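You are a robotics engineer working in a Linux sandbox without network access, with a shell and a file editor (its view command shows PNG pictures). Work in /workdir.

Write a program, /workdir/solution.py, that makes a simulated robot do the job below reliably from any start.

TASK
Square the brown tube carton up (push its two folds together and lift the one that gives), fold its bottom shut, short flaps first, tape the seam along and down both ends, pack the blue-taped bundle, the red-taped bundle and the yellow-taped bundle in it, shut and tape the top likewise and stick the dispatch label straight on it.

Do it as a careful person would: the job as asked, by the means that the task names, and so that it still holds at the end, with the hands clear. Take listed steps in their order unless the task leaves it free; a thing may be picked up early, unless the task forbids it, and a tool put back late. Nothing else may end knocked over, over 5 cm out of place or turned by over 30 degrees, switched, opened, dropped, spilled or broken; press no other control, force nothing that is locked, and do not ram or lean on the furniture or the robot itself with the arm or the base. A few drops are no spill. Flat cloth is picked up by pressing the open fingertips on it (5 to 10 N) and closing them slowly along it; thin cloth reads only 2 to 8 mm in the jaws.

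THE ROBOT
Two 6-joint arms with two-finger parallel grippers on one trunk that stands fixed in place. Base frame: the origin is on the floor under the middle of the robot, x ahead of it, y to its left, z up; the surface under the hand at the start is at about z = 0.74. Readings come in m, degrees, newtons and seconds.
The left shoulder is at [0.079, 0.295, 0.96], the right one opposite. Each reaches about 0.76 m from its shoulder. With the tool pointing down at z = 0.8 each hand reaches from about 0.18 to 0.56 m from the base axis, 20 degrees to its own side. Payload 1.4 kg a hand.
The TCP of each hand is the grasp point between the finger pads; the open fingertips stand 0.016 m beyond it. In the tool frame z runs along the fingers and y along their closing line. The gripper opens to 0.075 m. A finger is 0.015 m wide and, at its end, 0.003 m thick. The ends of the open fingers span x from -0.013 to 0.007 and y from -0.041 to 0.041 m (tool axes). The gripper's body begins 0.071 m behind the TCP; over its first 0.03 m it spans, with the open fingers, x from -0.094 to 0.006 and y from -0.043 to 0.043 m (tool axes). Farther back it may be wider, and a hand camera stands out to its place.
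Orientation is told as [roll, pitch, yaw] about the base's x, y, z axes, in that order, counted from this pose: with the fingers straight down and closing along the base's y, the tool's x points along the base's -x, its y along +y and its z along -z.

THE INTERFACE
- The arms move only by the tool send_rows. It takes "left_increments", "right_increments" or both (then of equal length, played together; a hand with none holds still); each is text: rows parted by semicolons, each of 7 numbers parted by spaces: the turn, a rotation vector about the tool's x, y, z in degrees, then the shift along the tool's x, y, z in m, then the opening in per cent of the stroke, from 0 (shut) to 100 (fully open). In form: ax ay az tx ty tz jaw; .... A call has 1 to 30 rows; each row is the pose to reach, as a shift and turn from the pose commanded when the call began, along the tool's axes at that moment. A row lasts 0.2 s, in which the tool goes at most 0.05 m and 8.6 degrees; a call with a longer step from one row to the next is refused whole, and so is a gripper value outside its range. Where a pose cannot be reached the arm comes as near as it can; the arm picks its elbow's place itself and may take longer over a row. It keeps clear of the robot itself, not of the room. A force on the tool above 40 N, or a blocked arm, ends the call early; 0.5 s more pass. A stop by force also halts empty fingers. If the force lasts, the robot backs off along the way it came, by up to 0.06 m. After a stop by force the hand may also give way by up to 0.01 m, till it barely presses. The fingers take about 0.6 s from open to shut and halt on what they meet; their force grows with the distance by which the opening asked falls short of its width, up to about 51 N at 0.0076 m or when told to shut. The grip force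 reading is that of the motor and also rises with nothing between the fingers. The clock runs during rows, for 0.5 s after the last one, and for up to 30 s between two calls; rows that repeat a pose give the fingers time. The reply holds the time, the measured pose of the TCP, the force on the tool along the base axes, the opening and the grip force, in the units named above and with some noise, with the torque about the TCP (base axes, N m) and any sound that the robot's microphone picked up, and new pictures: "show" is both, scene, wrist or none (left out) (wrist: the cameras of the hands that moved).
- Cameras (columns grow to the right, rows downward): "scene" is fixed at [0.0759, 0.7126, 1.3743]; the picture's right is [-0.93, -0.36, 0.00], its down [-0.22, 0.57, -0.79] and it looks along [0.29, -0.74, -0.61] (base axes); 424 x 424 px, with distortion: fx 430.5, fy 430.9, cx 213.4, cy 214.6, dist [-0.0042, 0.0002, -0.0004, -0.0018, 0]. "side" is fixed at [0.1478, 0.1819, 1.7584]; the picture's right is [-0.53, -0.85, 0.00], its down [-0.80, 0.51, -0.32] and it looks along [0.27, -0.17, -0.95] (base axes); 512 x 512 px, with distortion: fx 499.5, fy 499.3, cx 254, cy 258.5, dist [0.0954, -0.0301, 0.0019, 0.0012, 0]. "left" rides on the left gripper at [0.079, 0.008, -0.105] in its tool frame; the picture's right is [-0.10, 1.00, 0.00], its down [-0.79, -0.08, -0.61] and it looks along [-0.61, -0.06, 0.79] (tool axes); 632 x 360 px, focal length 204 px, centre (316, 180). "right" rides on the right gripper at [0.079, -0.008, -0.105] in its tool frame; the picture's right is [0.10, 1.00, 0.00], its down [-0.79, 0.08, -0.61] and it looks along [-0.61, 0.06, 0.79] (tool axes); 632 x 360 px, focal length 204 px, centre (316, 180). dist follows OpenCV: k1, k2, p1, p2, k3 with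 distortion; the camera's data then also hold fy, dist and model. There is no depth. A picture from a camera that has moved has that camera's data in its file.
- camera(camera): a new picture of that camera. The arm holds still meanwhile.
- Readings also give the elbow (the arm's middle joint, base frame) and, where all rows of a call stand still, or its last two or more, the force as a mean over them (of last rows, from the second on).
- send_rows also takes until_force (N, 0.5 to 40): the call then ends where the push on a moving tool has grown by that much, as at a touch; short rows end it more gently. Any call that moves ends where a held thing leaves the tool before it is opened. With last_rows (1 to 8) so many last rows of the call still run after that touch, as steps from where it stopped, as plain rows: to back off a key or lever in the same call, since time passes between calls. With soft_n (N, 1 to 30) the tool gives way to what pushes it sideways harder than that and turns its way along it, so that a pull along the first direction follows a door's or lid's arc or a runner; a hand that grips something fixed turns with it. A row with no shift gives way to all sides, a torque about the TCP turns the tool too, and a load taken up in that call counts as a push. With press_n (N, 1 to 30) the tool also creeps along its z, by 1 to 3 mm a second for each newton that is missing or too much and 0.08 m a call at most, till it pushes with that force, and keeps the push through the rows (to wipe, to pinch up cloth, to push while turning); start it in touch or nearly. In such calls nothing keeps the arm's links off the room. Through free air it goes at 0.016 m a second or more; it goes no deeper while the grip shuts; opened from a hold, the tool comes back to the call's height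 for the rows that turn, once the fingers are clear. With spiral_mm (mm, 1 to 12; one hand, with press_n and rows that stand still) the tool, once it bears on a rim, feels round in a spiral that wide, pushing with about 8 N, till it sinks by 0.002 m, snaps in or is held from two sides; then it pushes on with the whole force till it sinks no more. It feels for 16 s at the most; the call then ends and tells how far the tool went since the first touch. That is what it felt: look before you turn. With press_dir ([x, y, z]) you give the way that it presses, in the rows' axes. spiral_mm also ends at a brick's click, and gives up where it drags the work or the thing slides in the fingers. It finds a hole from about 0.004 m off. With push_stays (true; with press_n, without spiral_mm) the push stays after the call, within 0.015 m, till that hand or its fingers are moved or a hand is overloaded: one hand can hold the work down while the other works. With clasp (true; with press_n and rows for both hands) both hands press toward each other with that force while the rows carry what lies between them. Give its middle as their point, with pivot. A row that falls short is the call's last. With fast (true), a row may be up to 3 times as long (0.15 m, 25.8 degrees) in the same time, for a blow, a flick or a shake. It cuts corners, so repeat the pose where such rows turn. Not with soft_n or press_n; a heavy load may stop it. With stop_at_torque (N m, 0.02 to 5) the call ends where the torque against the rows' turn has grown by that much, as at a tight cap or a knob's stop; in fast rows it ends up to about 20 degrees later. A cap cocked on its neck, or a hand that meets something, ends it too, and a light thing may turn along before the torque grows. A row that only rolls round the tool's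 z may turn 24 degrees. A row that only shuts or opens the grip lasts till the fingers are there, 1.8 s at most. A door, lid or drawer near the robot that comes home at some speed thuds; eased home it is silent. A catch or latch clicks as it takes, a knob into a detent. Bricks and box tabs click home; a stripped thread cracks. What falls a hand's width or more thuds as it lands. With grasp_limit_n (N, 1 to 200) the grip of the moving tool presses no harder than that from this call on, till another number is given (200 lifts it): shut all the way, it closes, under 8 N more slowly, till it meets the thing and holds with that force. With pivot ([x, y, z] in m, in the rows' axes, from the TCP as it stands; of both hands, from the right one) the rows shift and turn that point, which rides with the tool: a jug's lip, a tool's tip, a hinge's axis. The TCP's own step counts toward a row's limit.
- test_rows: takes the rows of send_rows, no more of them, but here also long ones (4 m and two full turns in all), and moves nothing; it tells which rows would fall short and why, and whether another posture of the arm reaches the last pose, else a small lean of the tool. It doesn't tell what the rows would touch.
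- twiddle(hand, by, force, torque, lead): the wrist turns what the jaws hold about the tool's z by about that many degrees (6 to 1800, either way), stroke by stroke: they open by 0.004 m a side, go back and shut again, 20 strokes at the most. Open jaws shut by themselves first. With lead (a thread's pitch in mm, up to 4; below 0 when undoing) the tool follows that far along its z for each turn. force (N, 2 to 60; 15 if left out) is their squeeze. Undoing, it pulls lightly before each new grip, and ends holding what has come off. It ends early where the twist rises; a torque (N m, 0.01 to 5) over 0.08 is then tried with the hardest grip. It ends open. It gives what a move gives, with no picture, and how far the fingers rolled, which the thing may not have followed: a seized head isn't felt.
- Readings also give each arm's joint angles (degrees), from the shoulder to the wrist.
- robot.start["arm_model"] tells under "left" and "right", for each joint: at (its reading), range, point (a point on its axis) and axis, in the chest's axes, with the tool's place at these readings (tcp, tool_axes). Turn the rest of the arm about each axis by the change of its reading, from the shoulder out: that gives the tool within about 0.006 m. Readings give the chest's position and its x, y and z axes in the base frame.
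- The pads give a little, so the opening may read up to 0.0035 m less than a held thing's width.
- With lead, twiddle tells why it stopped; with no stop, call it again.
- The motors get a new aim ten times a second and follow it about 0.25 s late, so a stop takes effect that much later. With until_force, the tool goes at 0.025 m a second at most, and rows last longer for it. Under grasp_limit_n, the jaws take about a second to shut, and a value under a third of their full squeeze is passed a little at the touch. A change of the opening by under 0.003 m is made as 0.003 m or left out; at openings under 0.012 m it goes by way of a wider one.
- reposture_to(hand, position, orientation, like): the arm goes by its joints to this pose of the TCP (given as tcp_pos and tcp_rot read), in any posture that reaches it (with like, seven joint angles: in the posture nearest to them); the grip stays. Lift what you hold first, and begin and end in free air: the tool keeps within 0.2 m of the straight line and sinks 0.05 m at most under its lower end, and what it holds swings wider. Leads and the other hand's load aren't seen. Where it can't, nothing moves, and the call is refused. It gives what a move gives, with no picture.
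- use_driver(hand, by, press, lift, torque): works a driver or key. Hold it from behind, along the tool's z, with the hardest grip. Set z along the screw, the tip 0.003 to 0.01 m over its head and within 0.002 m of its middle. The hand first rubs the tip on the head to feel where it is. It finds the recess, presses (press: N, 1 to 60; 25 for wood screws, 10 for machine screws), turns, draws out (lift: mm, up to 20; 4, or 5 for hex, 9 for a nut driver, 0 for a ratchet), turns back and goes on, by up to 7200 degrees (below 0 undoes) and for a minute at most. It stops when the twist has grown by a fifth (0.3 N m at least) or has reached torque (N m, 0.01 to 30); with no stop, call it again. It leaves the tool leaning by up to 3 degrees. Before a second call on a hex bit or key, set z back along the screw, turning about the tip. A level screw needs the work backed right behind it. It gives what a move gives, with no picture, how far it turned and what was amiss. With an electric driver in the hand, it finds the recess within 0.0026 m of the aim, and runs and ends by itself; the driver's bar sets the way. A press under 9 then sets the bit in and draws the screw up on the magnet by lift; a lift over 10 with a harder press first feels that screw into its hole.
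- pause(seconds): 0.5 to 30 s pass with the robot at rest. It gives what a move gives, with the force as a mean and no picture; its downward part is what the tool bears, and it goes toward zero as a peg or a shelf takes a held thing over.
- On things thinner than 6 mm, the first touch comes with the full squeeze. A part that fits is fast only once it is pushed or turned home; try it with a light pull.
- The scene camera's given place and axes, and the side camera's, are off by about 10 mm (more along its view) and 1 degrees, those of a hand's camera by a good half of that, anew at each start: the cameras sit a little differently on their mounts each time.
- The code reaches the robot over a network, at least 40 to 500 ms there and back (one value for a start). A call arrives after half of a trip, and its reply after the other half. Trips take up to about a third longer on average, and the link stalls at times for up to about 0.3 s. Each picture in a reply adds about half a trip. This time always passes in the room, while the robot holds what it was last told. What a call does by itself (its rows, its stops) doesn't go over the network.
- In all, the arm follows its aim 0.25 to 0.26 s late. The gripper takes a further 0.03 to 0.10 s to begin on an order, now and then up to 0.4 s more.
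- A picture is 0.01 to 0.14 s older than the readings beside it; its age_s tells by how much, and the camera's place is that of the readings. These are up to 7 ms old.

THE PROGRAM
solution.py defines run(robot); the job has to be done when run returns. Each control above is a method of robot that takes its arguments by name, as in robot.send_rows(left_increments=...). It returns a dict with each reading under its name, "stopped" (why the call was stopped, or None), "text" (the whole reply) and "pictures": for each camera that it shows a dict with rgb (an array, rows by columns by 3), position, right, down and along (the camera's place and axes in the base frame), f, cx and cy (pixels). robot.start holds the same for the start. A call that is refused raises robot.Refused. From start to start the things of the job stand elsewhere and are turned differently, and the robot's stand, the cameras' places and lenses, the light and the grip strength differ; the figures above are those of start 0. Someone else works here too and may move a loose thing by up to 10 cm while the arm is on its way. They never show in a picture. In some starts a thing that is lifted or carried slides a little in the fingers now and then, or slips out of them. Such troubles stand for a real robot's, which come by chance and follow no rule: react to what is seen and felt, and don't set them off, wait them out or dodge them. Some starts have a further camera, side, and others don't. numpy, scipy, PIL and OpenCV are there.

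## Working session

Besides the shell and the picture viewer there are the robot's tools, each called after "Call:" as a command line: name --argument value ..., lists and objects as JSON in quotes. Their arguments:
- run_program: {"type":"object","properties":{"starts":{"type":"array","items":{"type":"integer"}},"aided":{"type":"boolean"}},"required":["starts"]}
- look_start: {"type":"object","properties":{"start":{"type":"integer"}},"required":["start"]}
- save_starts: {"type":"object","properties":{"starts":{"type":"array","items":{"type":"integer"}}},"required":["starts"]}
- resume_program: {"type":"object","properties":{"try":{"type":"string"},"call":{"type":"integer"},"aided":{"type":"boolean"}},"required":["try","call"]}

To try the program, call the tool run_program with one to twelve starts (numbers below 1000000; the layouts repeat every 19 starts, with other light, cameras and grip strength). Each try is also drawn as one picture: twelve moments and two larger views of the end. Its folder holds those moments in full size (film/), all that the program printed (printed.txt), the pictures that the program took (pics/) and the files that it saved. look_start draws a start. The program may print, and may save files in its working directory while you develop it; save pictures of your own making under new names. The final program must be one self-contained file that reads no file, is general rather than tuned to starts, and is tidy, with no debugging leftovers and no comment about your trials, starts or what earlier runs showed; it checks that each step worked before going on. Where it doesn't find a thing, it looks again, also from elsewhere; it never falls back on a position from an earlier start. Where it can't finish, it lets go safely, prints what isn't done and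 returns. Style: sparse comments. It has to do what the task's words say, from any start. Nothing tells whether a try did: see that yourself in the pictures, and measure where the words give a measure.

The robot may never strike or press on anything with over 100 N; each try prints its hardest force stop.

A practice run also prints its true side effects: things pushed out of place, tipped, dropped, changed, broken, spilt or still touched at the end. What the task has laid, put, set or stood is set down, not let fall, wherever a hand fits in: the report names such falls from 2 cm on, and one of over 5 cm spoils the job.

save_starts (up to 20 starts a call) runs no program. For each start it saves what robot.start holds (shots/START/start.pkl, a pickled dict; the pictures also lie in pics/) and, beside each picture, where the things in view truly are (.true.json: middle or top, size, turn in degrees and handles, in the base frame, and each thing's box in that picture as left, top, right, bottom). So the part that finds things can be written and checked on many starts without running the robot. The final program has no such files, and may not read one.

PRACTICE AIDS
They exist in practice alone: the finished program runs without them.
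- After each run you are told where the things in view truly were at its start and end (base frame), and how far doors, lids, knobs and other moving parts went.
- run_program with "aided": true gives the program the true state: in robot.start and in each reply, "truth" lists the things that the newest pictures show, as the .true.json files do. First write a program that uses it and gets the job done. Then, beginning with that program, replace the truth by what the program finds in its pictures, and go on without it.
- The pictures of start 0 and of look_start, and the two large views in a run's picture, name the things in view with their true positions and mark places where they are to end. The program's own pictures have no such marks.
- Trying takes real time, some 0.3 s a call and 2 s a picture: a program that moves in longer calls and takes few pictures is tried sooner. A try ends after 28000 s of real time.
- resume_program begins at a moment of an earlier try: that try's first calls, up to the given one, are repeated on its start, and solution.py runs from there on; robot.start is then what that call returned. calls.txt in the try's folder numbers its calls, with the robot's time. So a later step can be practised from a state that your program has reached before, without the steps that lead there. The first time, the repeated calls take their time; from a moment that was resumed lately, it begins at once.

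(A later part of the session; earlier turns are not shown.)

Call:
run_program --starts '[135,164,158,148]' --aided true

```text
start 135: the program ran to its end; ended at 846 s after 500 calls; force stops 0; side effects: none; picture: runs/167_start135/film.png
truly, at the start (base frame, m): brown tube carton middle [0.389, -0.237, 0.742], turned -90.0 degrees; blue-taped bundle middle [0.552, -0.114, 0.758], turned 7.0 degrees; brown tube carton inside top [0.344, -0.237, 0.823], turned -90.0 degrees; red-taped bundle middle [0.377, 0.029, 0.758], turned -84.0 degrees; yellow-taped bundle middle [0.332, 0.158, 0.758], turned -116.0 degrees; dispatch label middle [0.561, -0.426, 0.815], turned -106.0 degrees; brown tube carton front bottom flap middle [0.298, -0.237, 0.742], turned to 0.0 degrees (shut 90.0, open 0.0); brown tube carton left bottom flap middle [0.302, -0.197, 0.748], turned to 0.0 degrees (shut 90.0, open 0.0); brown tube carton back bottom flap middle [0.297, -0.397, 0.751], turned to 0.0 degrees (shut 90.0, open 0.0); brown tube carton left wall middle [0.389, -0.197, 0.748], turned to 2.0 degrees (shut 90.0, open 0.0); brown tube carton back wall middle [0.388, -0.397, 0.751], turned to 178.0 degrees (shut 90.0, open 0.0); brown tube carton front top flap middle [0.48, -0.238, 0.742], turned to 0.0 degrees (shut 90.0, open 0.0); brown tube carton left top flap middle [0.477, -0.198, 0.748], turned to 0.0 degrees (shut 90.0, open 0.0); brown tube carton back top flap middle [0.48, -0.398, 0.751], turned to 0.0 degrees (shut 90.0, open 0.0); ball bearing middle [0.045, 0.45, 0.744], turned -180.0 degrees; blue tape gun middle [0.394, -0.598, 0.769], turned 5.0 degrees
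truly, at the end (base frame, m): brown tube carton middle [0.306, 0.008, 0.792], turned 87.0 degrees; blue-taped bundle middle [0.348, 0.01, 0.765], turned 178.0 degrees; brown tube carton inside top [0.388, 0.005, 0.748], turned 87.0 degrees; red-taped bundle middle [0.446, 0.007, 0.765], turned 177.0 degrees; yellow-taped bundle middle [0.397, 0.006, 0.765], turned 178.0 degrees; dispatch label middle [0.561, -0.426, 0.815], turned -106.0 degrees; brown tube carton front top flap middle [0.307, 0.008, 0.884], turned to 1.1 degrees (shut 90.0, open 0.0); brown tube carton back top flap middle [0.469, 0.002, 0.884], turned to 1.0 degrees (shut 90.0, open 0.0); brown tube carton right top flap middle [0.394, 0.126, 0.88], turned to 0.7 degrees (shut 90.0, open 0.0); brown tube carton left top flap middle [0.383, -0.118, 0.88], turned to -1.5 degrees (shut 90.0, open 0.0); brown tube carton back wall middle [0.47, 0.002, 0.792], turned to 90.3 degrees (shut 90.0, open 0.0); brown tube carton right wall middle [0.394, 0.127, 0.792], turned to 89.7 degrees (shut 90.0, open 0.0); brown tube carton left wall middle [0.383, -0.117, 0.792], turned to 89.7 degrees (shut 90.0, open 0.0); brown tube carton front bottom flap middle [0.347, 0.007, 0.742], turned to 90.0 degrees (shut 90.0, open 0.0); brown tube carton back bottom flap middle [0.429, 0.004, 0.742], turned to 90.0 degrees (shut 90.0, open 0.0); brown tube carton right bottom flap middle [0.392, 0.086, 0.745], turned to 89.8 degrees (shut 90.0, open 0.0)
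truly, parts that move: brown tube carton front bottom flap turns from 90 (shut) to 0 (open) degrees: 0 at the start, -0.4 to 90.3 on the way, 90 at the end; brown tube carton left bottom flap turns from 90 (shut) to 0 (open) degrees: 0 at the start, -0.1 to 132.6 on the way, 89.8 at the end; brown tube carton back bottom flap turns from 90 (shut) to 0 (open) degrees: 0 at the start, -12.3 to 90.3 on the way, 90 at the end; brown tube carton left wall turns from 90 (shut) to 0 (open) degrees: 2 at the start, 2 to 129.2 on the way, 89.7 at the end; brown tube carton back wall turns from 90 (shut) to 0 (open) degrees: 178 at the start, 50.8 to 178 on the way, 90.3 at the end; brown tube carton front top flap turns from 90 (shut) to 0 (open) degrees: 0 at the start, -6.2 to 3.2 on the way, 1.1 at the end; brown tube carton left top flap turns from 90 (shut) to 0 (open) degrees: 0 at the start, -1.7 to 2.2 on the way, -1.5 at the end; brown tube carton back top flap turns from 90 (shut) to 0 (open) degrees: 0 at the start, -1.6 to 3 on the way, 1 at the end

start 164: the program ran to its end; ended at 210 s after 143 calls; force stops 0; side effects: none; picture: runs/167_start164/film.png
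truly, at the start (base frame, m): brown tube carton middle [0.259, -0.168, 0.742], turned -91.0 degrees; blue-taped bundle middle [0.517, -0.104, 0.758], turned -2.0 degrees; brown tube carton inside top [0.215, -0.167, 0.823], turned -91.0 degrees; red-taped bundle middle [0.27, 0.018, 0.758], turned 76.0 degrees; yellow-taped bundle middle [0.457, 0.207, 0.758], turned -115.0 degrees; dispatch label middle [0.5, -0.422, 0.815], turned -91.0 degrees; brown tube carton back top flap middle [0.348, -0.329, 0.751], turned to 0.0 degrees (shut 90.0, open 0.0); brown tube carton front top flap middle [0.351, -0.169, 0.742], turned to 0.0 degrees (shut 90.0, open 0.0); brown tube carton back wall middle [0.257, -0.328, 0.751], turned to 178.0 degrees (shut 90.0, open 0.0); brown tube carton left top flap middle [0.347, -0.129, 0.748], turned to 0.0 degrees (shut 90.0, open 0.0); brown tube carton left wall middle [0.26, -0.128, 0.748], turned to 2.0 degrees (shut 90.0, open 0.0); brown tube carton back bottom flap middle [0.166, -0.327, 0.751], turned to 0.0 degrees (shut 90.0, open 0.0); brown tube carton front bottom flap middle [0.168, -0.167, 0.742], turned to 0.0 degrees (shut 90.0, open 0.0); brown tube carton left bottom flap middle [0.172, -0.127, 0.748], turned to 0.0 degrees (shut 90.0, open 0.0); label feeder middle [0.526, -0.422, 0.777], turned -91.0 degrees; leaflet middle [0.664, -0.102, 0.873], turned -92.0 degrees
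truly, at the end (base frame, m): brown tube carton middle [0.259, -0.168, 0.742], turned -91.0 degrees; brown tube carton inside top [0.215, -0.167, 0.823], turned -91.0 degrees; red-taped bundle middle [0.45, 0.487, 0.758], turned 102.0 degrees; yellow-taped bundle middle [0.387, 0.651, 0.758], turned 12.0 degrees; dispatch label middle [0.5, -0.422, 0.815], turned -91.0 degrees; brown tube carton back wall middle [0.257, -0.328, 0.751], turned to 178.0 degrees (shut 90.0, open 0.0); brown tube carton back top flap middle [0.348, -0.329, 0.751], turned to 0.0 degrees (shut 90.0, open 0.0); brown tube carton back bottom flap middle [0.166, -0.327, 0.751], turned to 0.0 degrees (shut 90.0, open 0.0); blue tape gun middle [0.343, -0.598, 0.769], turned 5.0 degrees; label feeder middle [0.526, -0.422, 0.777], turned -91.0 degrees; brown tube carton front top flap middle [0.351, -0.169, 0.742], turned to 0.0 degrees (shut 90.0, open 0.0); brown tube carton front bottom flap middle [0.168, -0.167, 0.742], turned to 0.0 degrees (shut 90.0, open 0.0); brown tube carton left wall middle [0.26, -0.128, 0.748], turned to 2.0 degrees (shut 90.0, open 0.0); brown tube carton left top flap middle [0.347, -0.129, 0.748], turned to 0.0 degrees (shut 90.0, open 0.0); brown tube carton left bottom flap middle [0.172, -0.127, 0.748], turned to 0.0 degrees (shut 90.0, open 0.0)
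truly, parts that move: brown tube carton back top flap turns from 90 (shut) to 0 (open) degrees: 0 at the start, 0 to 0 on the way, 0 at the end; brown tube carton front top flap turns from 90 (shut) to 0 (open) degrees: 0 at the start, 0 to 0 on the way, 0 at the end; brown tube carton back wall turns from 90 (shut) to 0 (open) degrees: 178 at the start, 178 to 178 on the way, 178 at the end; brown tube carton left top flap turns from 90 (shut) to 0 (open) degrees: 0 at the start, 0 to 0 on the way, 0 at the end; brown tube carton left wall turns from 90 (shut) to 0 (open) degrees: 2 at the start, 2 to 2 on the way, 2 at the end; brown tube carton back bottom flap turns from 90 (shut) to 0 (open) degrees: 0 at the start, 0 to 0 on the way, 0 at the end; brown tube carton front bottom flap turns from 90 (shut) to 0 (open) degrees: 0 at the start, 0 to 0 on the way, 0 at the end; brown tube carton left bottom flap turns from 90 (shut) to 0 (open) degrees: 0 at the start, 0 to 0 on the way, 0 at the end
TROUBLE clear_table enough

start 158: the program ran to its end; ended at 195 s after 142 calls; force stops 0; side effects: none; picture: runs/167_start158/film.png
truly, at the start (base frame, m): brown tube carton middle [0.383, -0.091, 0.742], turned -94.0 degrees; blue-taped bundle middle [0.542, -0.088, 0.758], turned 177.0 degrees; brown tube carton inside top [0.339, -0.088, 0.823], turned -94.0 degrees; red-taped bundle middle [0.422, 0.1, 0.758], turned -81.0 degrees; yellow-taped bundle middle [0.454, 0.2, 0.758], turned 86.0 degrees; dispatch label middle [0.641, -0.356, 0.815], turned -113.0 degrees; brown tube carton left bottom flap middle [0.299, -0.045, 0.748], turned to 0.0 degrees (shut 90.0, open 0.0); brown tube carton front bottom flap middle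 [0.292, -0.085, 0.742], turned to 0.0 degrees (shut 90.0, open 0.0); brown tube carton left wall middle [0.386, -0.051, 0.748], turned to 2.0 degrees (shut 90.0, open 0.0); brown tube carton back wall middle [0.372, -0.251, 0.751], turned to 178.0 degrees (shut 90.0, open 0.0); brown tube carton back bottom flap middle [0.281, -0.244, 0.751], turned to 0.0 degrees (shut 90.0, open 0.0); brown tube carton back top flap middle [0.463, -0.257, 0.751], turned to 0.0 degrees (shut 90.0, open 0.0); brown tube carton left top flap middle [0.473, -0.057, 0.748], turned to 0.0 degrees (shut 90.0, open 0.0); brown tube carton front top flap middle [0.474, -0.097, 0.742], turned to 0.0 degrees (shut 90.0, open 0.0); blue tape gun middle [0.393, -0.548, 0.769], turned 5.0 degrees; label feeder middle [0.665, -0.366, 0.777], turned -113.0 degrees
truly, at the end (base frame, m): brown tube carton middle [0.383, -0.091, 0.742], turned -94.0 degrees; blue-taped bundle middle [0.323, 0.479, 0.758], turned 96.0 degrees; brown tube carton inside top [0.339, -0.088, 0.823], turned -94.0 degrees; red-taped bundle middle [0.282, 0.699, 0.758], turned 1.0 degrees; yellow-taped bundle middle [0.363, 0.658, 0.758], turned -179.0 degrees; dispatch label middle [0.641, -0.356, 0.815], turned -113.0 degrees; brown tube carton back bottom flap middle [0.281, -0.244, 0.751], turned to 0.0 degrees (shut 90.0, open 0.0); brown tube carton back wall middle [0.372, -0.251, 0.751], turned to 178.0 degrees (shut 90.0, open 0.0); blue tape gun middle [0.393, -0.548, 0.769], turned 5.0 degrees; brown tube carton back top flap middle [0.463, -0.257, 0.751], turned to 0.0 degrees (shut 90.0, open 0.0); brown tube carton front bottom flap middle [0.292, -0.085, 0.742], turned to 0.0 degrees (shut 90.0, open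 0.0); brown tube carton left bottom flap middle [0.299, -0.045, 0.748], turned to 0.0 degrees (shut 90.0, open 0.0); brown tube carton front top flap middle [0.474, -0.097, 0.742], turned to 0.0 degrees (shut 90.0, open 0.0); brown tube carton left wall middle [0.386, -0.051, 0.748], turned to 2.0 degrees (shut 90.0, open 0.0); label feeder middle [0.665, -0.366, 0.777], turned -113.0 degrees
truly, parts that move: brown tube carton left bottom flap turns from 90 (shut) to 0 (open) degrees: 0 at the start, 0 to 0 on the way, 0 at the end; brown tube carton front bottom flap turns from 90 (shut) to 0 (open) degrees: 0 at the start, 0 to 0 on the way, 0 at the end; brown tube carton left wall turns from 90 (shut) to 0 (open) degrees: 2 at the start, 2 to 2 on the way, 2 at the end; brown tube carton back wall turns from 90 (shut) to 0 (open) degrees: 178 at the start, 178 to 178 on the way, 178 at the end; brown tube carton back bottom flap turns from 90 (shut) to 0 (open) degrees: 0 at the start, 0 to 0 on the way, 0 at the end; brown tube carton back top flap turns from 90 (shut) to 0 (open) degrees: 0 at the start, 0 to 0 on the way, 0 at the end; brown tube carton left top flap turns from 90 (shut) to 0 (open) degrees: 0 at the start, 0 to 0.4 on the way, 0.4 at the end; brown tube carton front top flap turns from 90 (shut) to 0 (open) degrees: 0 at the start, 0 to 0 on the way, 0 at the end
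TROUBLE clear_table enough

start 148: the program ran to its end; ended at 260 s after 153 calls; force stops 0; side effects: none; picture: runs/167_start148/film.png
truly, at the start (base frame, m): brown tube carton middle [0.432, -0.115, 0.742], turned -73.0 degrees; blue-taped bundle middle [0.57, 0.088, 0.758], turned 103.0 degrees; brown tube carton inside top [0.39, -0.129, 0.823], turned -73.0 degrees; red-taped bundle middle [0.53, 0.165, 0.758], turned -90.0 degrees; yellow-taped bundle middle [0.44, 0.263, 0.758], turned -94.0 degrees; dispatch label middle [0.679, -0.331, 0.815], turned -97.0 degrees; brown tube carton left bottom flap middle [0.337, -0.103, 0.748], turned to 0.0 degrees (shut 90.0, open 0.0); brown tube carton front bottom flap middle [0.345, -0.142, 0.742], turned to 0.0 degrees (shut 90.0, open 0.0); ball bearing middle [0.145, 0.48, 0.744], turned 180.0 degrees; ball bearing middle [0.145, 0.55, 0.744], turned 180.0 degrees; brown tube carton back bottom flap middle [0.393, -0.295, 0.751], turned to 0.0 degrees (shut 90.0, open 0.0); brown tube carton left wall middle [0.42, -0.077, 0.748], turned to 2.0 degrees (shut 90.0, open 0.0); slotted rotor middle [0.072, 0.614, 0.785], turned 0.0 degrees; brown tube carton back wall middle [0.48, -0.268, 0.751], turned to 178.0 degrees (shut 90.0, open 0.0); fibre vane middle [0.072, 0.53, 0.755], turned 0.0 degrees; fibre vane middle [0.072, 0.564, 0.755], turned 0.0 degrees
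truly, at the end (base frame, m): brown tube carton middle [0.432, -0.115, 0.742], turned -73.0 degrees; blue-taped bundle middle [0.383, 0.506, 0.758], turned 72.0 degrees; brown tube carton inside top [0.39, -0.129, 0.823], turned -73.0 degrees; red-taped bundle middle [0.393, 0.594, 0.758], turned -108.0 degrees; yellow-taped bundle middle [0.394, 0.687, 0.758], turned 73.0 degrees; dispatch label middle [0.679, -0.331, 0.815], turned -97.0 degrees; ball bearing middle [0.145, 0.48, 0.744], turned 180.0 degrees; ball bearing middle [0.145, 0.55, 0.744], turned 180.0 degrees; brown tube carton back bottom flap middle [0.393, -0.295, 0.751], turned to 0.0 degrees (shut 90.0, open 0.0); fibre vane middle [0.072, 0.53, 0.755], turned 0.0 degrees; fibre vane middle [0.072, 0.564, 0.755], turned 0.0 degrees; nylon parts holder middle [0.072, 0.542, 0.756], turned 180.0 degrees; slotted rotor middle [0.072, 0.614, 0.785], turned 0.0 degrees; brown tube carton back wall middle [0.48, -0.268, 0.751], turned to 178.0 degrees (shut 90.0, open 0.0); blue tape gun middle [0.493, -0.498, 0.769], turned 5.0 degrees; brown tube carton front bottom flap middle [0.345, -0.142, 0.742], turned to 0.0 degrees (shut 90.0, open 0.0)
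truly, parts that move: brown tube carton left bottom flap turns from 90 (shut) to 0 (open) degrees: 0 at the start, 0 to 0 on the way, 0 at the end; brown tube carton front bottom flap turns from 90 (shut) to 0 (open) degrees: 0 at the start, 0 to 0 on the way, 0 at the end; brown tube carton back bottom flap turns from 90 (shut) to 0 (open) degrees: 0 at the start, 0 to 0 on the way, 0 at the end; brown tube carton left wall turns from 90 (shut) to 0 (open) degrees: 2 at the start, 2 to 2 on the way, 2 at the end; brown tube carton back wall turns from 90 (shut) to 0 (open) degrees: 178 at the start, 178 to 178 on the way, 178 at the end; brown tube carton left top flap turns from 90 (shut) to 0 (open) degrees: 0 at the start, 0 to 0 on the way, 0 at the end; brown tube carton front top flap turns from 90 (shut) to 0 (open) degrees: 0 at the start, 0 to 0 on the way, 0 at the end; brown tube carton back top flap turns from 90 (shut) to 0 (open) degrees: 0 at the start, 0 to 0 on the way, 0 at the end
TROUBLE clear_table enough
```

```bash
cd /workdir; cat src/*.py > solution.py; for s in 164 158 148; do echo == $s; grep -E "FORCED|PARK|TROUBLE|grip |check |plan taking|END" runs/167_start$s/log.txt | cut -c1-150 | head -42; done; echo == 135; sed -n '/== pack/,$p' runs/167_start135/log.txt | grep -v -E "^ *[0-9]+     " | cut -c1-150 | head -30
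```

```text
== 164
  49 PARK yellow bundle  t=78
FORCED RELAY yellow bundle
  49   plan taking -145 [facing=0.906 lean=48.4] 0.1s
  49   plan taking 89 [facing=0.274 lean=0.352] 0.0s
  49   plan taking 89 [facing=0.274 lean=0.352] 0.0s
  55   check yellow bundle True (0.459 0.210 -25.2) true(0.457 0.207 0.758 -115.0)
  60   grip yellow bundle [ 0.1  0.  -1.4  0.  -1.4 -0.1] share 0.71 n 69 est [0.459 0.21  0.787] true(0.457 0.206 0.785 -115.0) tilt 0
  68   check yellow bundle True (0.385 0.651 101.7) true(0.387 0.651 0.758 12.0)
  68 PARK blue bundle  t=106
FORCED RELAY blue bundle
  68   plan taking 26 [facing=0.394 lean=-0.442] 0.1s
  68   plan taking 26 [facing=0.394 lean=-0.463] 0.0s
  74   check blue bundle True (0.525 -0.108 -93.0) true(0.517 -0.104 0.758 -2.0)
  80   grip blue bundle [ 0.8 -0.1 -2.5 -0.1 -1.1 -0. ] share 0.66 n 64 est [ 0.527 -0.107  0.788] true(0.517 -0.104 0.786 -3.0) tilt 0
  89   check blue bundle True (0.366 0.112 164.6) true(0.353 0.111 0.758 -105.0)
  89   plan taking 53 [facing=-0.598 lean=0.131] 0.1s
  89   plan taking 53 [facing=-0.598 lean=0.131] 0.0s
  94   check blue bundle True (0.363 0.111 164.6) true(0.353 0.111 0.758 -105.0)
  99   grip blue bundle [ 7.2  0.3 -1.4 -0.1  0.5  0. ] share 0.75 n 78 est [0.357 0.111 0.786] true(0.355 0.110 0.785 -105.0) tilt 1
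 107   check blue bundle True (0.303 0.636 -78.4) true(0.304 0.636 0.758 12.0)
 107 PARK red bundle  t=166
FORCED RELAY red bundle
 107   plan taking 35 [facing=0.0219 lean=-6.01] 0.1s
 107   plan taking 35 [facing=0.0219 lean=-6.01] 0.0s
 112   check red bundle True (0.280 0.019 -14.3) true(0.270 0.018 0.758 76.0)
 117   grip red bundle [-0.8  0.8 -3.6 -0.1  3.5  0.1] share 0.79 n 69 est [0.28  0.02  0.787] true(0.272 0.019 0.786 76.0) tilt 1
 125   check red bundle True (0.337 0.126 -53.0) true(0.325 0.126 0.758 37.0)
 125   plan taking 98 [facing=0.506 lean=-0.0262] 0.1s
 125   plan taking 98 [facing=0.506 lean=-0.0265] 0.0s
 130   check red bundle True (0.329 0.129 -53.1) true(0.325 0.126 0.758 37.0)
 135   grip red bundle [-1.7 -0.1 -0.3  0.1 -0.1 -0.1] share 0.87 n 85 est [0.329 0.127 0.784] true(0.326 0.126 0.785 37.0) tilt 0
 143   check red bundle True (0.448 0.490 11.9) true(0.450 0.487 0.758 102.0)
 143 END t=209 cpu=17 MB=197
== 158
  49 PARK yellow bundle  t=71
FORCED RELAY yellow bundle
  49   plan taking -4 [facing=1 lean=54.9] 0.1s
  49   plan taking 34 [facing=0.797 lean=1.64] 0.1s
  49   plan taking 34 [facing=0.797 lean=1.64] 0.0s
  55   check yellow bundle True (0.452 0.197 -5.8) true(0.454 0.200 0.758 86.0)
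  60   grip yellow bundle [ 0.8  1.2 -0.3 -0.1  0.6  0.3] share 0.55 n 49 est [0.453 0.197 0.784] true(0.455 0.201 0.785 86.0) tilt 0
  68   check yellow bundle True (0.368 0.656 89.9) true(0.363 0.658 0.758 -179.0)
  68 PARK red bundle  t=97
FORCED RELAY red bundle
  68   plan taking 38 [facing=0.493 lean=18.8] 0.0s
  68   plan taking 38 [facing=0.493 lean=18.8] 0.0s
  74   check red bundle True (0.419 0.094 7.6) true(0.422 0.100 0.758 -81.0)
  79   grip red bundle [-2.3 -0.7 -1.4 -0.1 -0.5 -0.2] share 0.47 n 46 est [0.422 0.096 0.786] true(0.424 0.101 0.786 -81.0) tilt 1
  87   check red bundle True (0.363 0.117 -2.7) true(0.365 0.121 0.758 -92.0)
  87   plan taking 58 [facing=0.158 lean=0.00827] 0.1s
  87   plan taking 58 [facing=0.158 lean=0.00839] 0.0s
  92   check red bundle True (0.362 0.118 -3.2) true(0.365 0.121 0.758 -92.0)
  97   grip red bundle [-0.5  0.6 -0.9 -0.  -1.3  0.1] share 0.64 n 54 est [0.363 0.118 0.785] true(0.366 0.120 0.784 -92.0) tilt 1
 105   check red bundle True (0.286 0.699 90.1) true(0.282 0.699 0.758 1.0)
 105 PARK blue bundle  t=142
FORCED RELAY blue bundle
 105   plan taking 4 [facing=-1 lean=1.21] 0.1s
 105   plan taking 4 [facing=-1 lean=1.22] 0.0s
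 110   check blue bundle True (0.535 -0.094 85.2) true(0.542 -0.088 0.758 177.0)
 115   grip blue bundle [-0.2 -0.4 -2.6 -0.   1.7 -0.1] share 0.49 n 44 est [ 0.535 -0.092  0.787] true(0.542 -0.088 0.786 176.0) tilt 0
 124   check blue bundle True (0.350 0.124 -14.5) true(0.353 0.126 0.758 77.0)
 124   plan taking 63 [facing=0.955 lean=0.0522] 0.1s
 124   plan taking 63 [facing=0.955 lean=0.0551] 0.0s
 129   check blue bundle True (0.351 0.124 -14.8) true(0.353 0.126 0.758 77.0)
 134   grip blue bundle [-1.   1.2  0.1 -0.1 -2.3  0.3] share 0.53 n 46 est [0.352 0.124 0.783] true(0.354 0.127 0.785 77.0) tilt 0
 142   check blue bundle True (0.325 0.480 5.2) true(0.323 0.479 0.758 96.0)
 142 END t=194 cpu=17 MB=198
== 148
  49 PARK yellow bundle  t=96
FORCED RELAY yellow bundle
  49   plan taking -76 [facing=0.109 lean=55] 0.1s
  49   plan taking 39 [facing=0.511 lean=0.584] 0.1s
  49   plan taking 39 [facing=0.511 lean=0.589] 0.0s
  55   check yellow bundle True (0.442 0.252 -6.3) true(0.440 0.263 0.758 -94.0)
  60   grip yellow bundle [-0.5 -0.3  1.   0.   0.6 -0.1] share 0.57 n 51 est [0.441 0.254 0.782] true(0.440 0.264 0.785 -94.0) tilt 0
  69   check yellow bundle True (0.411 0.677 160.6) true(0.394 0.687 0.758 73.0)
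  69 PARK red bundle  t=134
FORCED RELAY red bundle
  69   plan taking 5 [facing=1 lean=51.4] 0.1s
  69   plan taking 5 [facing=1 lean=51.4] 0.0s
  75   check red bundle True (0.526 0.150 -1.9) true(0.530 0.165 0.758 -90.0)
  82   grip red bundle [0. 0. 0. 0. 0. 0.] share 0.00 n 0 est [0.529 0.152 0.792] true(0.531 0.168 0.787 -90.0) tilt 0
  95   check red bundle False (0.485 0.209 14.4) true(0.485 0.223 0.758 -74.0)
  95   plan taking 79 [facing=1 lean=0.824] 0.1s
  95   plan taking 79 [facing=1 lean=0.824] 0.0s
  99   check red bundle True (0.484 0.209 14.0) true(0.485 0.223 0.758 -74.0)
 104   grip red bundle [-1.7 -0.2  0.8  0.   0.3 -0. ] share 0.61 n 54 est [0.486 0.21  0.784] true(0.486 0.223 0.787 -74.0) tilt 1
 112   check red bundle True (0.405 0.586 -19.9) true(0.393 0.594 0.758 -108.0)
 112 PARK blue bundle  t=197
FORCED RELAY blue bundle
 112   plan taking 32 [facing=0.61 lean=39] 0.1s
 112   plan taking 32 [facing=0.61 lean=39] 0.0s
 117   check blue bundle True (0.565 0.069 11.0) true(0.570 0.088 0.758 103.0)
 123   grip blue bundle [0. 0. 0. 0. 0. 0.] share 0.00 n 0 est [0.566 0.068 0.783] true(0.569 0.089 0.780 103.0) tilt 0
 136   check blue bundle False (0.477 0.153 20.8) true(0.477 0.166 0.758 113.0)
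 136   plan taking 76 [facing=0.917 lean=0.917] 0.0s
 136   plan taking 76 [facing=0.917 lean=0.917] 0.0s
 140   check blue bundle True (0.476 0.154 20.8) true(0.477 0.166 0.758 113.0)
 145   grip blue bundle [-1.5  0.3 -0.  -0.   0.7  0. ] share 0.60 n 52 est [0.478 0.154 0.784] true(0.479 0.168 0.787 113.0) tilt 1
 153   check blue bundle True (0.392 0.499 -19.8) true(0.383 0.506 0.758 72.0)
 153 END t=259 cpu=18 MB=196
== 135
 405 == pack
 405   plan hauling 47 [lean=70.8 along=0.0919] 0.2s
 405   plan hauling 49 [lean=73.6 along=0.0906] 0.2s
 405   plan hauling 48 [lean=70.9 along=0.0917] 0.2s
 405   plan hauling 50 [lean=73.4 along=0.0901] 0.2s
 405   plan packing 8 [lean=20 near_tilt=7.2 far_tilt=-18.8 middle_tilt=-4.75] 0.3s
 405 PUT_IN blue bundle  t=688
 405   plan taking -124 [facing=-0.121 lean=0] 0.1s
 405   plan hauling 47 [lean=70.8 along=0.0919] 0.2s
 405   plan hauling 49 [lean=73.6 along=0.0906] 0.2s
 405   plan hauling 48 [lean=70.9 along=0.0917] 0.2s
 405   plan hauling 50 [lean=73.4 along=0.0901] 0.2s
 405   plan taking 7 [facing=0.583 lean=46.6] 0.1s
 405 PARK blue bundle  t=688
 405   plan taking 7 [facing=0.583 lean=46.6] 0.1s
 405   plan taking 7 [facing=0.583 lean=46.6] 0.0s
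 416   check blue bundle False (0.561 -0.104 -84.4) true(0.552 -0.114 0.758 7.0)
 416   plan taking 6 [facing=0.583 lean=49.5] 0.0s
 421   check blue bundle True (0.561 -0.104 -84.4) true(0.552 -0.114 0.758 7.0)
 426   grip blue bundle [0. 0. 0. 0. 0. 0.] share 0.00 n 0 est [ 0.562 -0.105  0.785] true(0.553 -0.117 0.789 5.0) tilt 1
 435   check blue bundle True (0.234 0.521 -21.9) true(0.248 0.512 0.758 68.0)
 435   plan taking 68 [facing=-0.121 lean=0] 0.1s
 439   check blue bundle True (0.236 0.520 -22.4) true(0.248 0.512 0.758 68.0)
 444   grip blue bundle [ 0.5 -1.4 -3.6  0.3 -1.5 -0.4] share 0.88 n 77 est [0.238 0.521 0.787] true(0.249 0.515 0.785 68.0) tilt 0
 444   plan packing 8 [lean=20 near_tilt=7.2 far_tilt=-18.8 middle_tilt=-4.75] 0.2s
 449   inspect True C(0.398 0.015 88.0) c91 f[0 4 2 5] share [0.97] n 384 true(0.306 0.009 0.792 87.0)
 450   grip blue bundle [-1.  -1.6 -0.8  0.2 -0.6 -0.4] share 0.72 n 64 est [ 0.398 -0.003  1.003] true(0.387 -0.012 1.003 178.0) tilt 21
 456   shows_inside True 
 456   plan hauling 49 [lean=70.5 along=0.0927] 0.2s
 456   plan hauling 52 [lean=73 along=0.0921] 0.2s
```

```bash
cd /workdir; cat src/*.py > solution.py; python3 -m py_compile solution.py && (python3 -m pyflakes solution.py 2>/dev/null; echo ok); cp solution.py old/solution_final3.py; cp -r src old/src_168; diff old/solution_final2.py solution.py | head -120; grep -n -E "open\(|print\(|pickle|truth" solution.py
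```

```text
ok
451c451
<         boxes = self.obstacles("carton", *without)
---
>         boxes, touch = self.obstacles("carton", *without), touch if "table" in without else (TABLE_TOP, *touch)
456c456
<             scores += [s.gap(box) for box in (*boxes, *avoid)] + [s.gap(box, FINGERS) for box in (TABLE_TOP, *touch)]
---
>             scores += [s.gap(box) for box in (*boxes, *avoid)] + [s.gap(box, FINGERS) for box in touch]
1029c1029
<         for box in self.boxes.get(GUN.name, ()) if thing is not GUN else ():
---
>         for box in self.boxes.get(GUN.name, ()) if thing.name != GUN.name else ():
1209a1210,1213
> def by_hand(thing, hand):
>     return SimpleNamespace(**{**vars(thing), "hand": hand})
> 
> 
1215c1219
<         self.grips, self.homes, self.moves, self.confirmed, self.located = {}, {}, 0, None, None
---
>         self.grips, self.carriers, self.homes, self.moves, self.confirmed, self.located = {}, {}, {}, 0, None, None
1393c1397
<         carrying = [thing.hand for thing in (GUN, *BUNDLES) if thing.name in self.grips]
---
>         carrying = [thing.hand for thing in self.carried()]
1416a1421,1427
>     def note_grip(self, thing, grip):
>         self.grips[thing.name], self.carriers[thing.name] = grip, thing.hand
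>         self.hold(thing.hand, grip, thing.balls, thing.weight)
> 
>     def carried(self):
>         return [by_hand(thing, self.carriers[thing.name]) for thing in (GUN, *BUNDLES) if thing.name in self.grips]
> 
1432,1433c1443
<                 self.grips[thing.name] = motion.grip
<                 self.hold(hand, motion.grip, thing.balls, thing.weight)
---
>                 self.note_grip(thing, motion.grip)
1461,1462c1471
<             self.grips[thing.name] = meant @ nudge(fit.values * (1, 0, 1, 0, 1, 0)).inv()
<             self.hold(thing.hand, self.grips[thing.name], thing.balls, thing.weight)
---
>             self.note_grip(thing, meant @ nudge(fit.values * (1, 0, 1, 0, 1, 0)).inv())
1486,1491c1495,1500
<         lost = {}
<         for thing in (GUN, *BUNDLES):
<             if thing.name in self.grips and not self.holds(thing):
<                 lost[thing.name] = self.tool(thing.hand) @ self.grips.pop(thing.name).inv()
<                 self.note(thing, (*lost[thing.name].p[:2], lost[thing.name].yaw))
<                 self.hold(thing.hand)
---
>         things = self.carried()
>         lost = [thing for thing in things if not self.holds(thing)]
>         for thing in lost:
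>             at = self.tool(thing.hand) @ self.grips.pop(thing.name).inv()
>             self.note(thing, (*at.p[:2], at.yaw))
>             self.hold(thing.hand)
1493,1497c1502,1503
<         for thing in (GUN, *BUNDLES):
<             if thing.name in self.grips:
<                 self.lay(thing, self.at[thing.name])
<             elif thing.name in lost:
<                 self.look_for(thing)
---
>         for thing in things:
>             self.lay(thing, self.at[thing.name]) if thing.name in self.grips else self.look_for(thing)
1536,1537c1542,1543
<         ease = self.ease(self.stance("left", path, bundle.jaw), without=[bundle.name], avoid=carton.boxes())
<         return SimpleNamespace(ease=ease + 6, grip=grip, ready={"left": (path.listed()[0], bundle.jaw)})
---
>         ease = self.ease(self.stance(bundle.hand, path, bundle.jaw), without=[bundle.name], avoid=carton.boxes())
>         return SimpleNamespace(ease=ease + 6, grip=grip, ready={bundle.hand: (path.listed()[0], bundle.jaw)})
1542c1548,1549
<         hands = [self.ease(self.stance("left", (at @ g).moved(z=column(0.07, 0)), bundle.jaw), without=[bundle.name]) for g in (grip, upright)]
---
>         arms = [self.stance("left", (at @ g).moved(z=column(0.07, 0)), bundle.jaw) for g in (grip, upright)]
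>         hands = [self.ease(arm, without=[bundle.name, "table"]) for arm in arms]
1554a1562,1579
>     def pass_over(self, bundle, enough):
>         """The right hand, if it has enough ease for that, lays a bundle where the left one reaches it well."""
>         passed = by_hand(bundle, "right")
>         motion = self.best(self.taking, self.at[bundle.name], passed, self.carton)
> 
>         def score(c):
>             at = spot(c.x, c.y, c.yaw)
>             box = bundle.boxes(at)[0]
>             beside = least(*[1000 * part.distance(box.points((7, 2, 1))).min(-1) for part in self.carton.boxes()])
>             return (self.taking(at, passed, self.carton, motion.c).ease, self.taking(at, bundle, self.carton, c).ease,
>                     least(self.room(box, [bundle.name]) - 30, beside - 25, self.support(box) - 15))
> 
>         (x, y, _), yaw = self.at[bundle.name].p, self.at[bundle.name].yaw
>         c = search(score, effort=2, x=(0.22, x, 0.6, 2), y=(-0.35, y, 0.35, 2), yaw=(yaw - 180, yaw, yaw + 180, 2), facing=EITHER, lean=0)
>         if min(motion.ease, c.ease) > enough:
>             self.lift(passed, self.taking, passed, self.carton, facing=motion.c.facing)
>             self.lay(passed, spot(c.x, c.y, c.yaw))
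> 
1556a1582,1584
>         if motion.ease < 3:
>             self.pass_over(bundle, max(motion.ease + 6, -6))
>             motion = self.best(self.taking, self.at[bundle.name], bundle, self.carton)
2410,2411c2438
<         self.grips[bundle.name] = with_point(TIP, vec(0, 0, 0.009), aim(180))
<         self.hold("left", self.grips[bundle.name], bundle.balls, bundle.weight)
---
>         self.note_grip(bundle, with_point(TIP, vec(0, 0, 0.009), aim(180)))
2641:            print("Not done: %s. Reason: %s." % ("; ".join(name for name, _ in steps[k:]), trouble))
```

Call:
run_program --starts '[210,211,212,213,214,215,216,217,218,219,220,221]'

```text
start 210: the program ran to its end; ended at 1375 s after 740 calls; force stops 0; side effects: none; picture: runs/168_start210/film.png
truly, at the start (base frame, m): brown tube carton middle [0.331, -0.141, 0.742], turned -77.0 degrees; blue-taped bundle middle [0.366, 0.041, 0.758], turned -94.0 degrees; brown tube carton inside top [0.287, -0.151, 0.823], turned -77.0 degrees; red-taped bundle middle [0.408, 0.126, 0.758], turned -92.0 degrees; yellow-taped bundle middle [0.42, 0.266, 0.758], turned 133.0 degrees; dispatch label middle [0.587, -0.348, 0.815], turned -93.0 degrees; brown tube carton back wall middle [0.366, -0.297, 0.751], turned to 178.0 degrees (shut 90.0, open 0.0); brown tube carton back bottom flap middle [0.277, -0.317, 0.751], turned to 0.0 degrees (shut 90.0, open 0.0); brown tube carton front bottom flap middle [0.241, -0.161, 0.742], turned to 0.0 degrees (shut 90.0, open 0.0); brown tube carton left wall middle [0.322, -0.102, 0.748], turned to 2.0 degrees (shut 90.0, open 0.0); brown tube carton back top flap middle [0.455, -0.276, 0.751], turned to 0.0 degrees (shut 90.0, open 0.0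); brown tube carton left bottom flap middle [0.236, -0.121, 0.748], turned to 0.0 degrees (shut 90.0, open 0.0); brown tube carton front top flap middle [0.42, -0.12, 0.742], turned to 0.0 degrees (shut 90.0, open 0.0); brown tube carton left top flap middle [0.407, -0.082, 0.748], turned to 0.0 degrees (shut 90.0, open 0.0); label feeder middle [0.613, -0.349, 0.777], turned -93.0 degrees; blue tape gun middle [0.393, -0.548, 0.769], turned 5.0 degrees
truly, at the end (base frame, m): brown tube carton middle [0.31, -0.232, 0.792], turned 122.0 degrees; dispatch label middle [0.347, -0.21, 0.845], turned -147.0 degrees; brown tube carton front top flap middle [0.345, -0.211, 0.843], turned to 90.2 degrees (shut 90.0, open 0.0); brown tube carton left top flap middle [0.422, -0.258, 0.839], turned to 89.9 degrees (shut 90.0, open 0.0); brown tube carton left wall middle [0.444, -0.293, 0.792], turned to 89.8 degrees (shut 90.0, open 0.0); blue tape gun middle [0.395, -0.547, 0.769], turned 6.0 degrees; brown tube carton back top flap middle [0.414, -0.167, 0.843], turned to 90.1 degrees (shut 90.0, open 0.0); brown tube carton right top flap middle [0.337, -0.12, 0.839], turned to 89.9 degrees (shut 90.0, open 0.0); ball bearing middle [0.045, 0.43, 0.744], turned 180.0 degrees; ball bearing middle [0.045, 0.5, 0.744], turned 180.0 degrees; brown tube carton back wall middle [0.449, -0.146, 0.792], turned to 90.2 degrees (shut 90.0, open 0.0); brown tube carton right wall middle [0.316, -0.086, 0.792], turned to 89.8 degrees (shut 90.0, open 0.0); nylon parts holder middle [-0.028, 0.492, 0.756], turned 180.0 degrees; label feeder middle [0.613, -0.349, 0.777], turned -93.0 degrees
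truly, parts that move: brown tube carton back wall turns from 90 (shut) to 0 (open) degrees: 178 at the start, 58.8 to 178 on the way, 90.2 at the end; brown tube carton back bottom flap turns from 90 (shut) to 0 (open) degrees: 0 at the start, -11.8 to 90.3 on the way, 90 at the end; brown tube carton front bottom flap turns from 90 (shut) to 0 (open) degrees: 0 at the start, -1.5 to 90.3 on the way, 90 at the end; brown tube carton left wall turns from 90 (shut) to 0 (open) degrees: 2 at the start, 2 to 121.2 on the way, 89.8 at the end; brown tube carton back top flap turns from 90 (shut) to 0 (open) degrees: 0 at the start, -4.4 to 90.3 on the way, 90.1 at the end; brown tube carton left bottom flap turns from 90 (shut) to 0 (open) degrees: 0 at the start, -0.7 to 132.3 on the way, 89.7 at the end; brown tube carton front top flap turns from 90 (shut) to 0 (open) degrees: 0 at the start, -7.9 to 90.3 on the way, 90.2 at the end; brown tube carton left top flap turns from 90 (shut) to 0 (open) degrees: 0 at the start, -1.4 to 104.1 on the way, 89.9 at the end

start 211: the program ran to its end; ended at 1318 s after 769 calls; force stops 0; side effects: none; picture: runs/168_start211/film.png
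truly, at the start (base frame, m): brown tube carton middle [0.389, -0.237, 0.742], turned -90.0 degrees; blue-taped bundle middle [0.552, -0.114, 0.758], turned 7.0 degrees; brown tube carton inside top [0.344, -0.237, 0.823], turned -90.0 degrees; red-taped bundle middle [0.377, 0.029, 0.758], turned -84.0 degrees; yellow-taped bundle middle [0.332, 0.158, 0.758], turned -116.0 degrees; dispatch label middle [0.561, -0.426, 0.815], turned -106.0 degrees; brown tube carton front bottom flap middle [0.298, -0.237, 0.742], turned to 0.0 degrees (shut 90.0, open 0.0); brown tube carton left bottom flap middle [0.302, -0.197, 0.748], turned to 0.0 degrees (shut 90.0, open 0.0); brown tube carton back bottom flap middle [0.297, -0.397, 0.751], turned to 0.0 degrees (shut 90.0, open 0.0); brown tube carton left wall middle [0.389, -0.197, 0.748], turned to 2.0 degrees (shut 90.0, open 0.0); brown tube carton back wall middle [0.388, -0.397, 0.751], turned to 178.0 degrees (shut 90.0, open 0.0); brown tube carton front top flap middle [0.48, -0.238, 0.742], turned to 0.0 degrees (shut 90.0, open 0.0); brown tube carton left top flap middle [0.477, -0.198, 0.748], turned to 0.0 degrees (shut 90.0, open 0.0); brown tube carton back top flap middle [0.48, -0.398, 0.751], turned to 0.0 degrees (shut 90.0, open 0.0); blue tape gun middle [0.394, -0.598, 0.769], turned 5.0 degrees; label feeder middle [0.586, -0.433, 0.777], turned -106.0 degrees
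truly, at the end (base frame, m): brown tube carton middle [0.412, -0.153, 0.792], turned 148.0 degrees; dispatch label middle [0.428, -0.118, 0.845], turned -122.0 degrees; blue tape gun middle [0.393, -0.597, 0.769], turned 5.0 degrees; ball bearing middle [0.045, 0.45, 0.744], turned -180.0 degrees; brown tube carton front top flap middle [0.433, -0.118, 0.843], turned to 90.1 degrees (shut 90.0, open 0.0); slotted rotor middle [-0.028, 0.514, 0.785], turned 0.0 degrees; label feeder middle [0.586, -0.433, 0.777], turned -106.0 degrees; brown tube carton left top flap middle [0.524, -0.127, 0.839], turned to 89.8 degrees (shut 90.0, open 0.0); brown tube carton right top flap middle [0.386, -0.04, 0.839], turned to 89.8 degrees (shut 90.0, open 0.0); brown tube carton left wall middle [0.558, -0.148, 0.792], turned to 89.9 degrees (shut 90.0, open 0.0); brown tube carton back top flap middle [0.477, -0.049, 0.843], turned to 90.1 degrees (shut 90.0, open 0.0)
truly, parts that move: brown tube carton front bottom flap turns from 90 (shut) to 0 (open) degrees: 0 at the start, -1.4 to 90.3 on the way, 90 at the end; brown tube carton left bottom flap turns from 90 (shut) to 0 (open) degrees: 0 at the start, -0.1 to 133.8 on the way, 89.7 at the end; brown tube carton back bottom flap turns from 90 (shut) to 0 (open) degrees: 0 at the start, -10.2 to 90.3 on the way, 90 at the end; brown tube carton left wall turns from 90 (shut) to 0 (open) degrees: 2 at the start, 2 to 118 on the way, 89.9 at the end; brown tube carton back wall turns from 90 (shut) to 0 (open) degrees: 178 at the start, 62 to 178 on the way, 90.1 at the end; brown tube carton front top flap turns from 90 (shut) to 0 (open) degrees: 0 at the start, -3.2 to 90.3 on the way, 90.1 at the end; brown tube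 carton left top flap turns from 90 (shut) to 0 (open) degrees: 0 at the start, -1.4 to 101.8 on the way, 89.8 at the end; brown tube carton back top flap turns from 90 (shut) to 0 (open) degrees: 0 at the start, -4.1 to 90.3 on the way, 90.1 at the end

start 212: the program ran to its end; ended at 872 s after 510 calls; force stops 0; side effects: none; picture: runs/168_start212/film.png
truly, at the start (base frame, m): brown tube carton middle [0.482, 0.205, 0.742], turned -42.0 degrees; blue-taped bundle middle [0.378, 0.347, 0.758], turned -43.0 degrees; brown tube carton inside top [0.452, 0.172, 0.823], turned -42.0 degrees; red-taped bundle middle [0.323, 0.437, 0.758], turned -38.0 degrees; yellow-taped bundle middle [0.235, 0.526, 0.758], turned -31.0 degrees; dispatch label middle [0.759, 0.217, 0.815], turned -45.0 degrees; brown tube carton left bottom flap middle [0.393, 0.168, 0.748], turned to 0.0 degrees (shut 90.0, open 0.0); brown tube carton front bottom flap middle [0.42, 0.138, 0.742], turned to 0.0 degrees (shut 90.0, open 0.0); brown tube carton left wall middle [0.452, 0.232, 0.748], turned to 2.0 degrees (shut 90.0, open 0.0); brown tube carton left top flap middle [0.511, 0.297, 0.748], turned to 0.0 degrees (shut 90.0, open 0.0); brown tube carton back bottom flap middle [0.538, 0.03, 0.751], turned to 0.0 degrees (shut 90.0, open 0.0); leaflet middle [0.601, 0.538, 0.873], turned -47.0 degrees; brown tube carton front top flap middle [0.543, 0.273, 0.742], turned to 0.0 degrees (shut 90.0, open 0.0); brown tube carton right bottom flap middle [0.571, 0.006, 0.745], turned to -0.0 degrees (shut 90.0, open 0.0); brown tube carton back wall middle [0.6, 0.098, 0.751], turned to 178.0 degrees (shut 90.0, open 0.0); brown tube carton right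 wall middle [0.63, 0.07, 0.745], turned to 2.0 degrees (shut 90.0, open 0.0)
truly, at the end (base frame, m): brown tube carton middle [0.423, 0.057, 0.871], turned -11.0 degrees; blue-taped bundle middle [0.207, 0.623, 0.758], turned -33.0 degrees; brown tube carton inside top [0.439, 0.137, 0.916], turned -11.0 degrees; red-taped bundle middle [0.304, 0.746, 0.758], turned -137.0 degrees; yellow-taped bundle middle [0.235, 0.526, 0.758], turned -31.0 degrees; dispatch label middle [0.759, 0.217, 0.815], turned -45.0 degrees; brown tube carton left bottom flap middle [0.359, 0.152, 0.918], turned to 90.0 degrees (shut 90.0, open 0.0); brown tube carton left wall middle [0.319, 0.16, 0.871], turned to 89.8 degrees (shut 90.0, open 0.0); brown tube carton back wall middle [0.455, 0.217, 0.871], turned to 90.2 degrees (shut 90.0, open 0.0); brown tube carton back bottom flap middle [0.447, 0.177, 0.922], turned to 90.3 degrees (shut 90.0, open 0.0); brown tube carton left top flap middle [0.32, 0.16, 0.784], turned to 1.0 degrees (shut 90.0, open 0.0); brown tube carton back top flap middle [0.454, 0.214, 0.78], turned to 5.1 degrees (shut 90.0, open 0.0); brown tube carton front bottom flap middle [0.431, 0.097, 0.922], turned to 90.2 degrees (shut 90.0, open 0.0); brown tube carton right bottom flap middle [0.519, 0.122, 0.918], turned to 90.0 degrees (shut 90.0, open 0.0); leaflet middle [0.601, 0.538, 0.873], turned -47.0 degrees; brown tube carton right wall middle [0.559, 0.114, 0.871], turned to 89.8 degrees (shut 90.0, open 0.0)
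truly, parts that move: brown tube carton left bottom flap turns from 90 (shut) to 0 (open) degrees: 0 at the start, -0.2 to 133.3 on the way, 90 at the end; brown tube carton front bottom flap turns from 90 (shut) to 0 (open) degrees: 0 at the start, -1.5 to 90.3 on the way, 90.2 at the end; brown tube carton left wall turns from 90 (shut) to 0 (open) degrees: 2 at the start, 2 to 120.7 on the way, 89.8 at the end; brown tube carton left top flap turns from 90 (shut) to 0 (open) degrees: 0 at the start, 0 to 1.4 on the way, 1 at the end; brown tube carton back bottom flap turns from 90 (shut) to 0 (open) degrees: 0 at the start, -7.5 to 90.3 on the way, 90.3 at the end; brown tube carton front top flap turns from 90 (shut) to 0 (open) degrees: 0 at the start, -0.9 to 5.4 on the way, 0 at the end; brown tube carton right bottom flap turns from 90 (shut) to 0 (open) degrees: -0 at the start, -1.3 to 111.9 on the way, 90 at the end; brown tube carton back wall turns from 90 (shut) to 0 (open) degrees: 178 at the start, 59.3 to 178 on the way, 90.2 at the end
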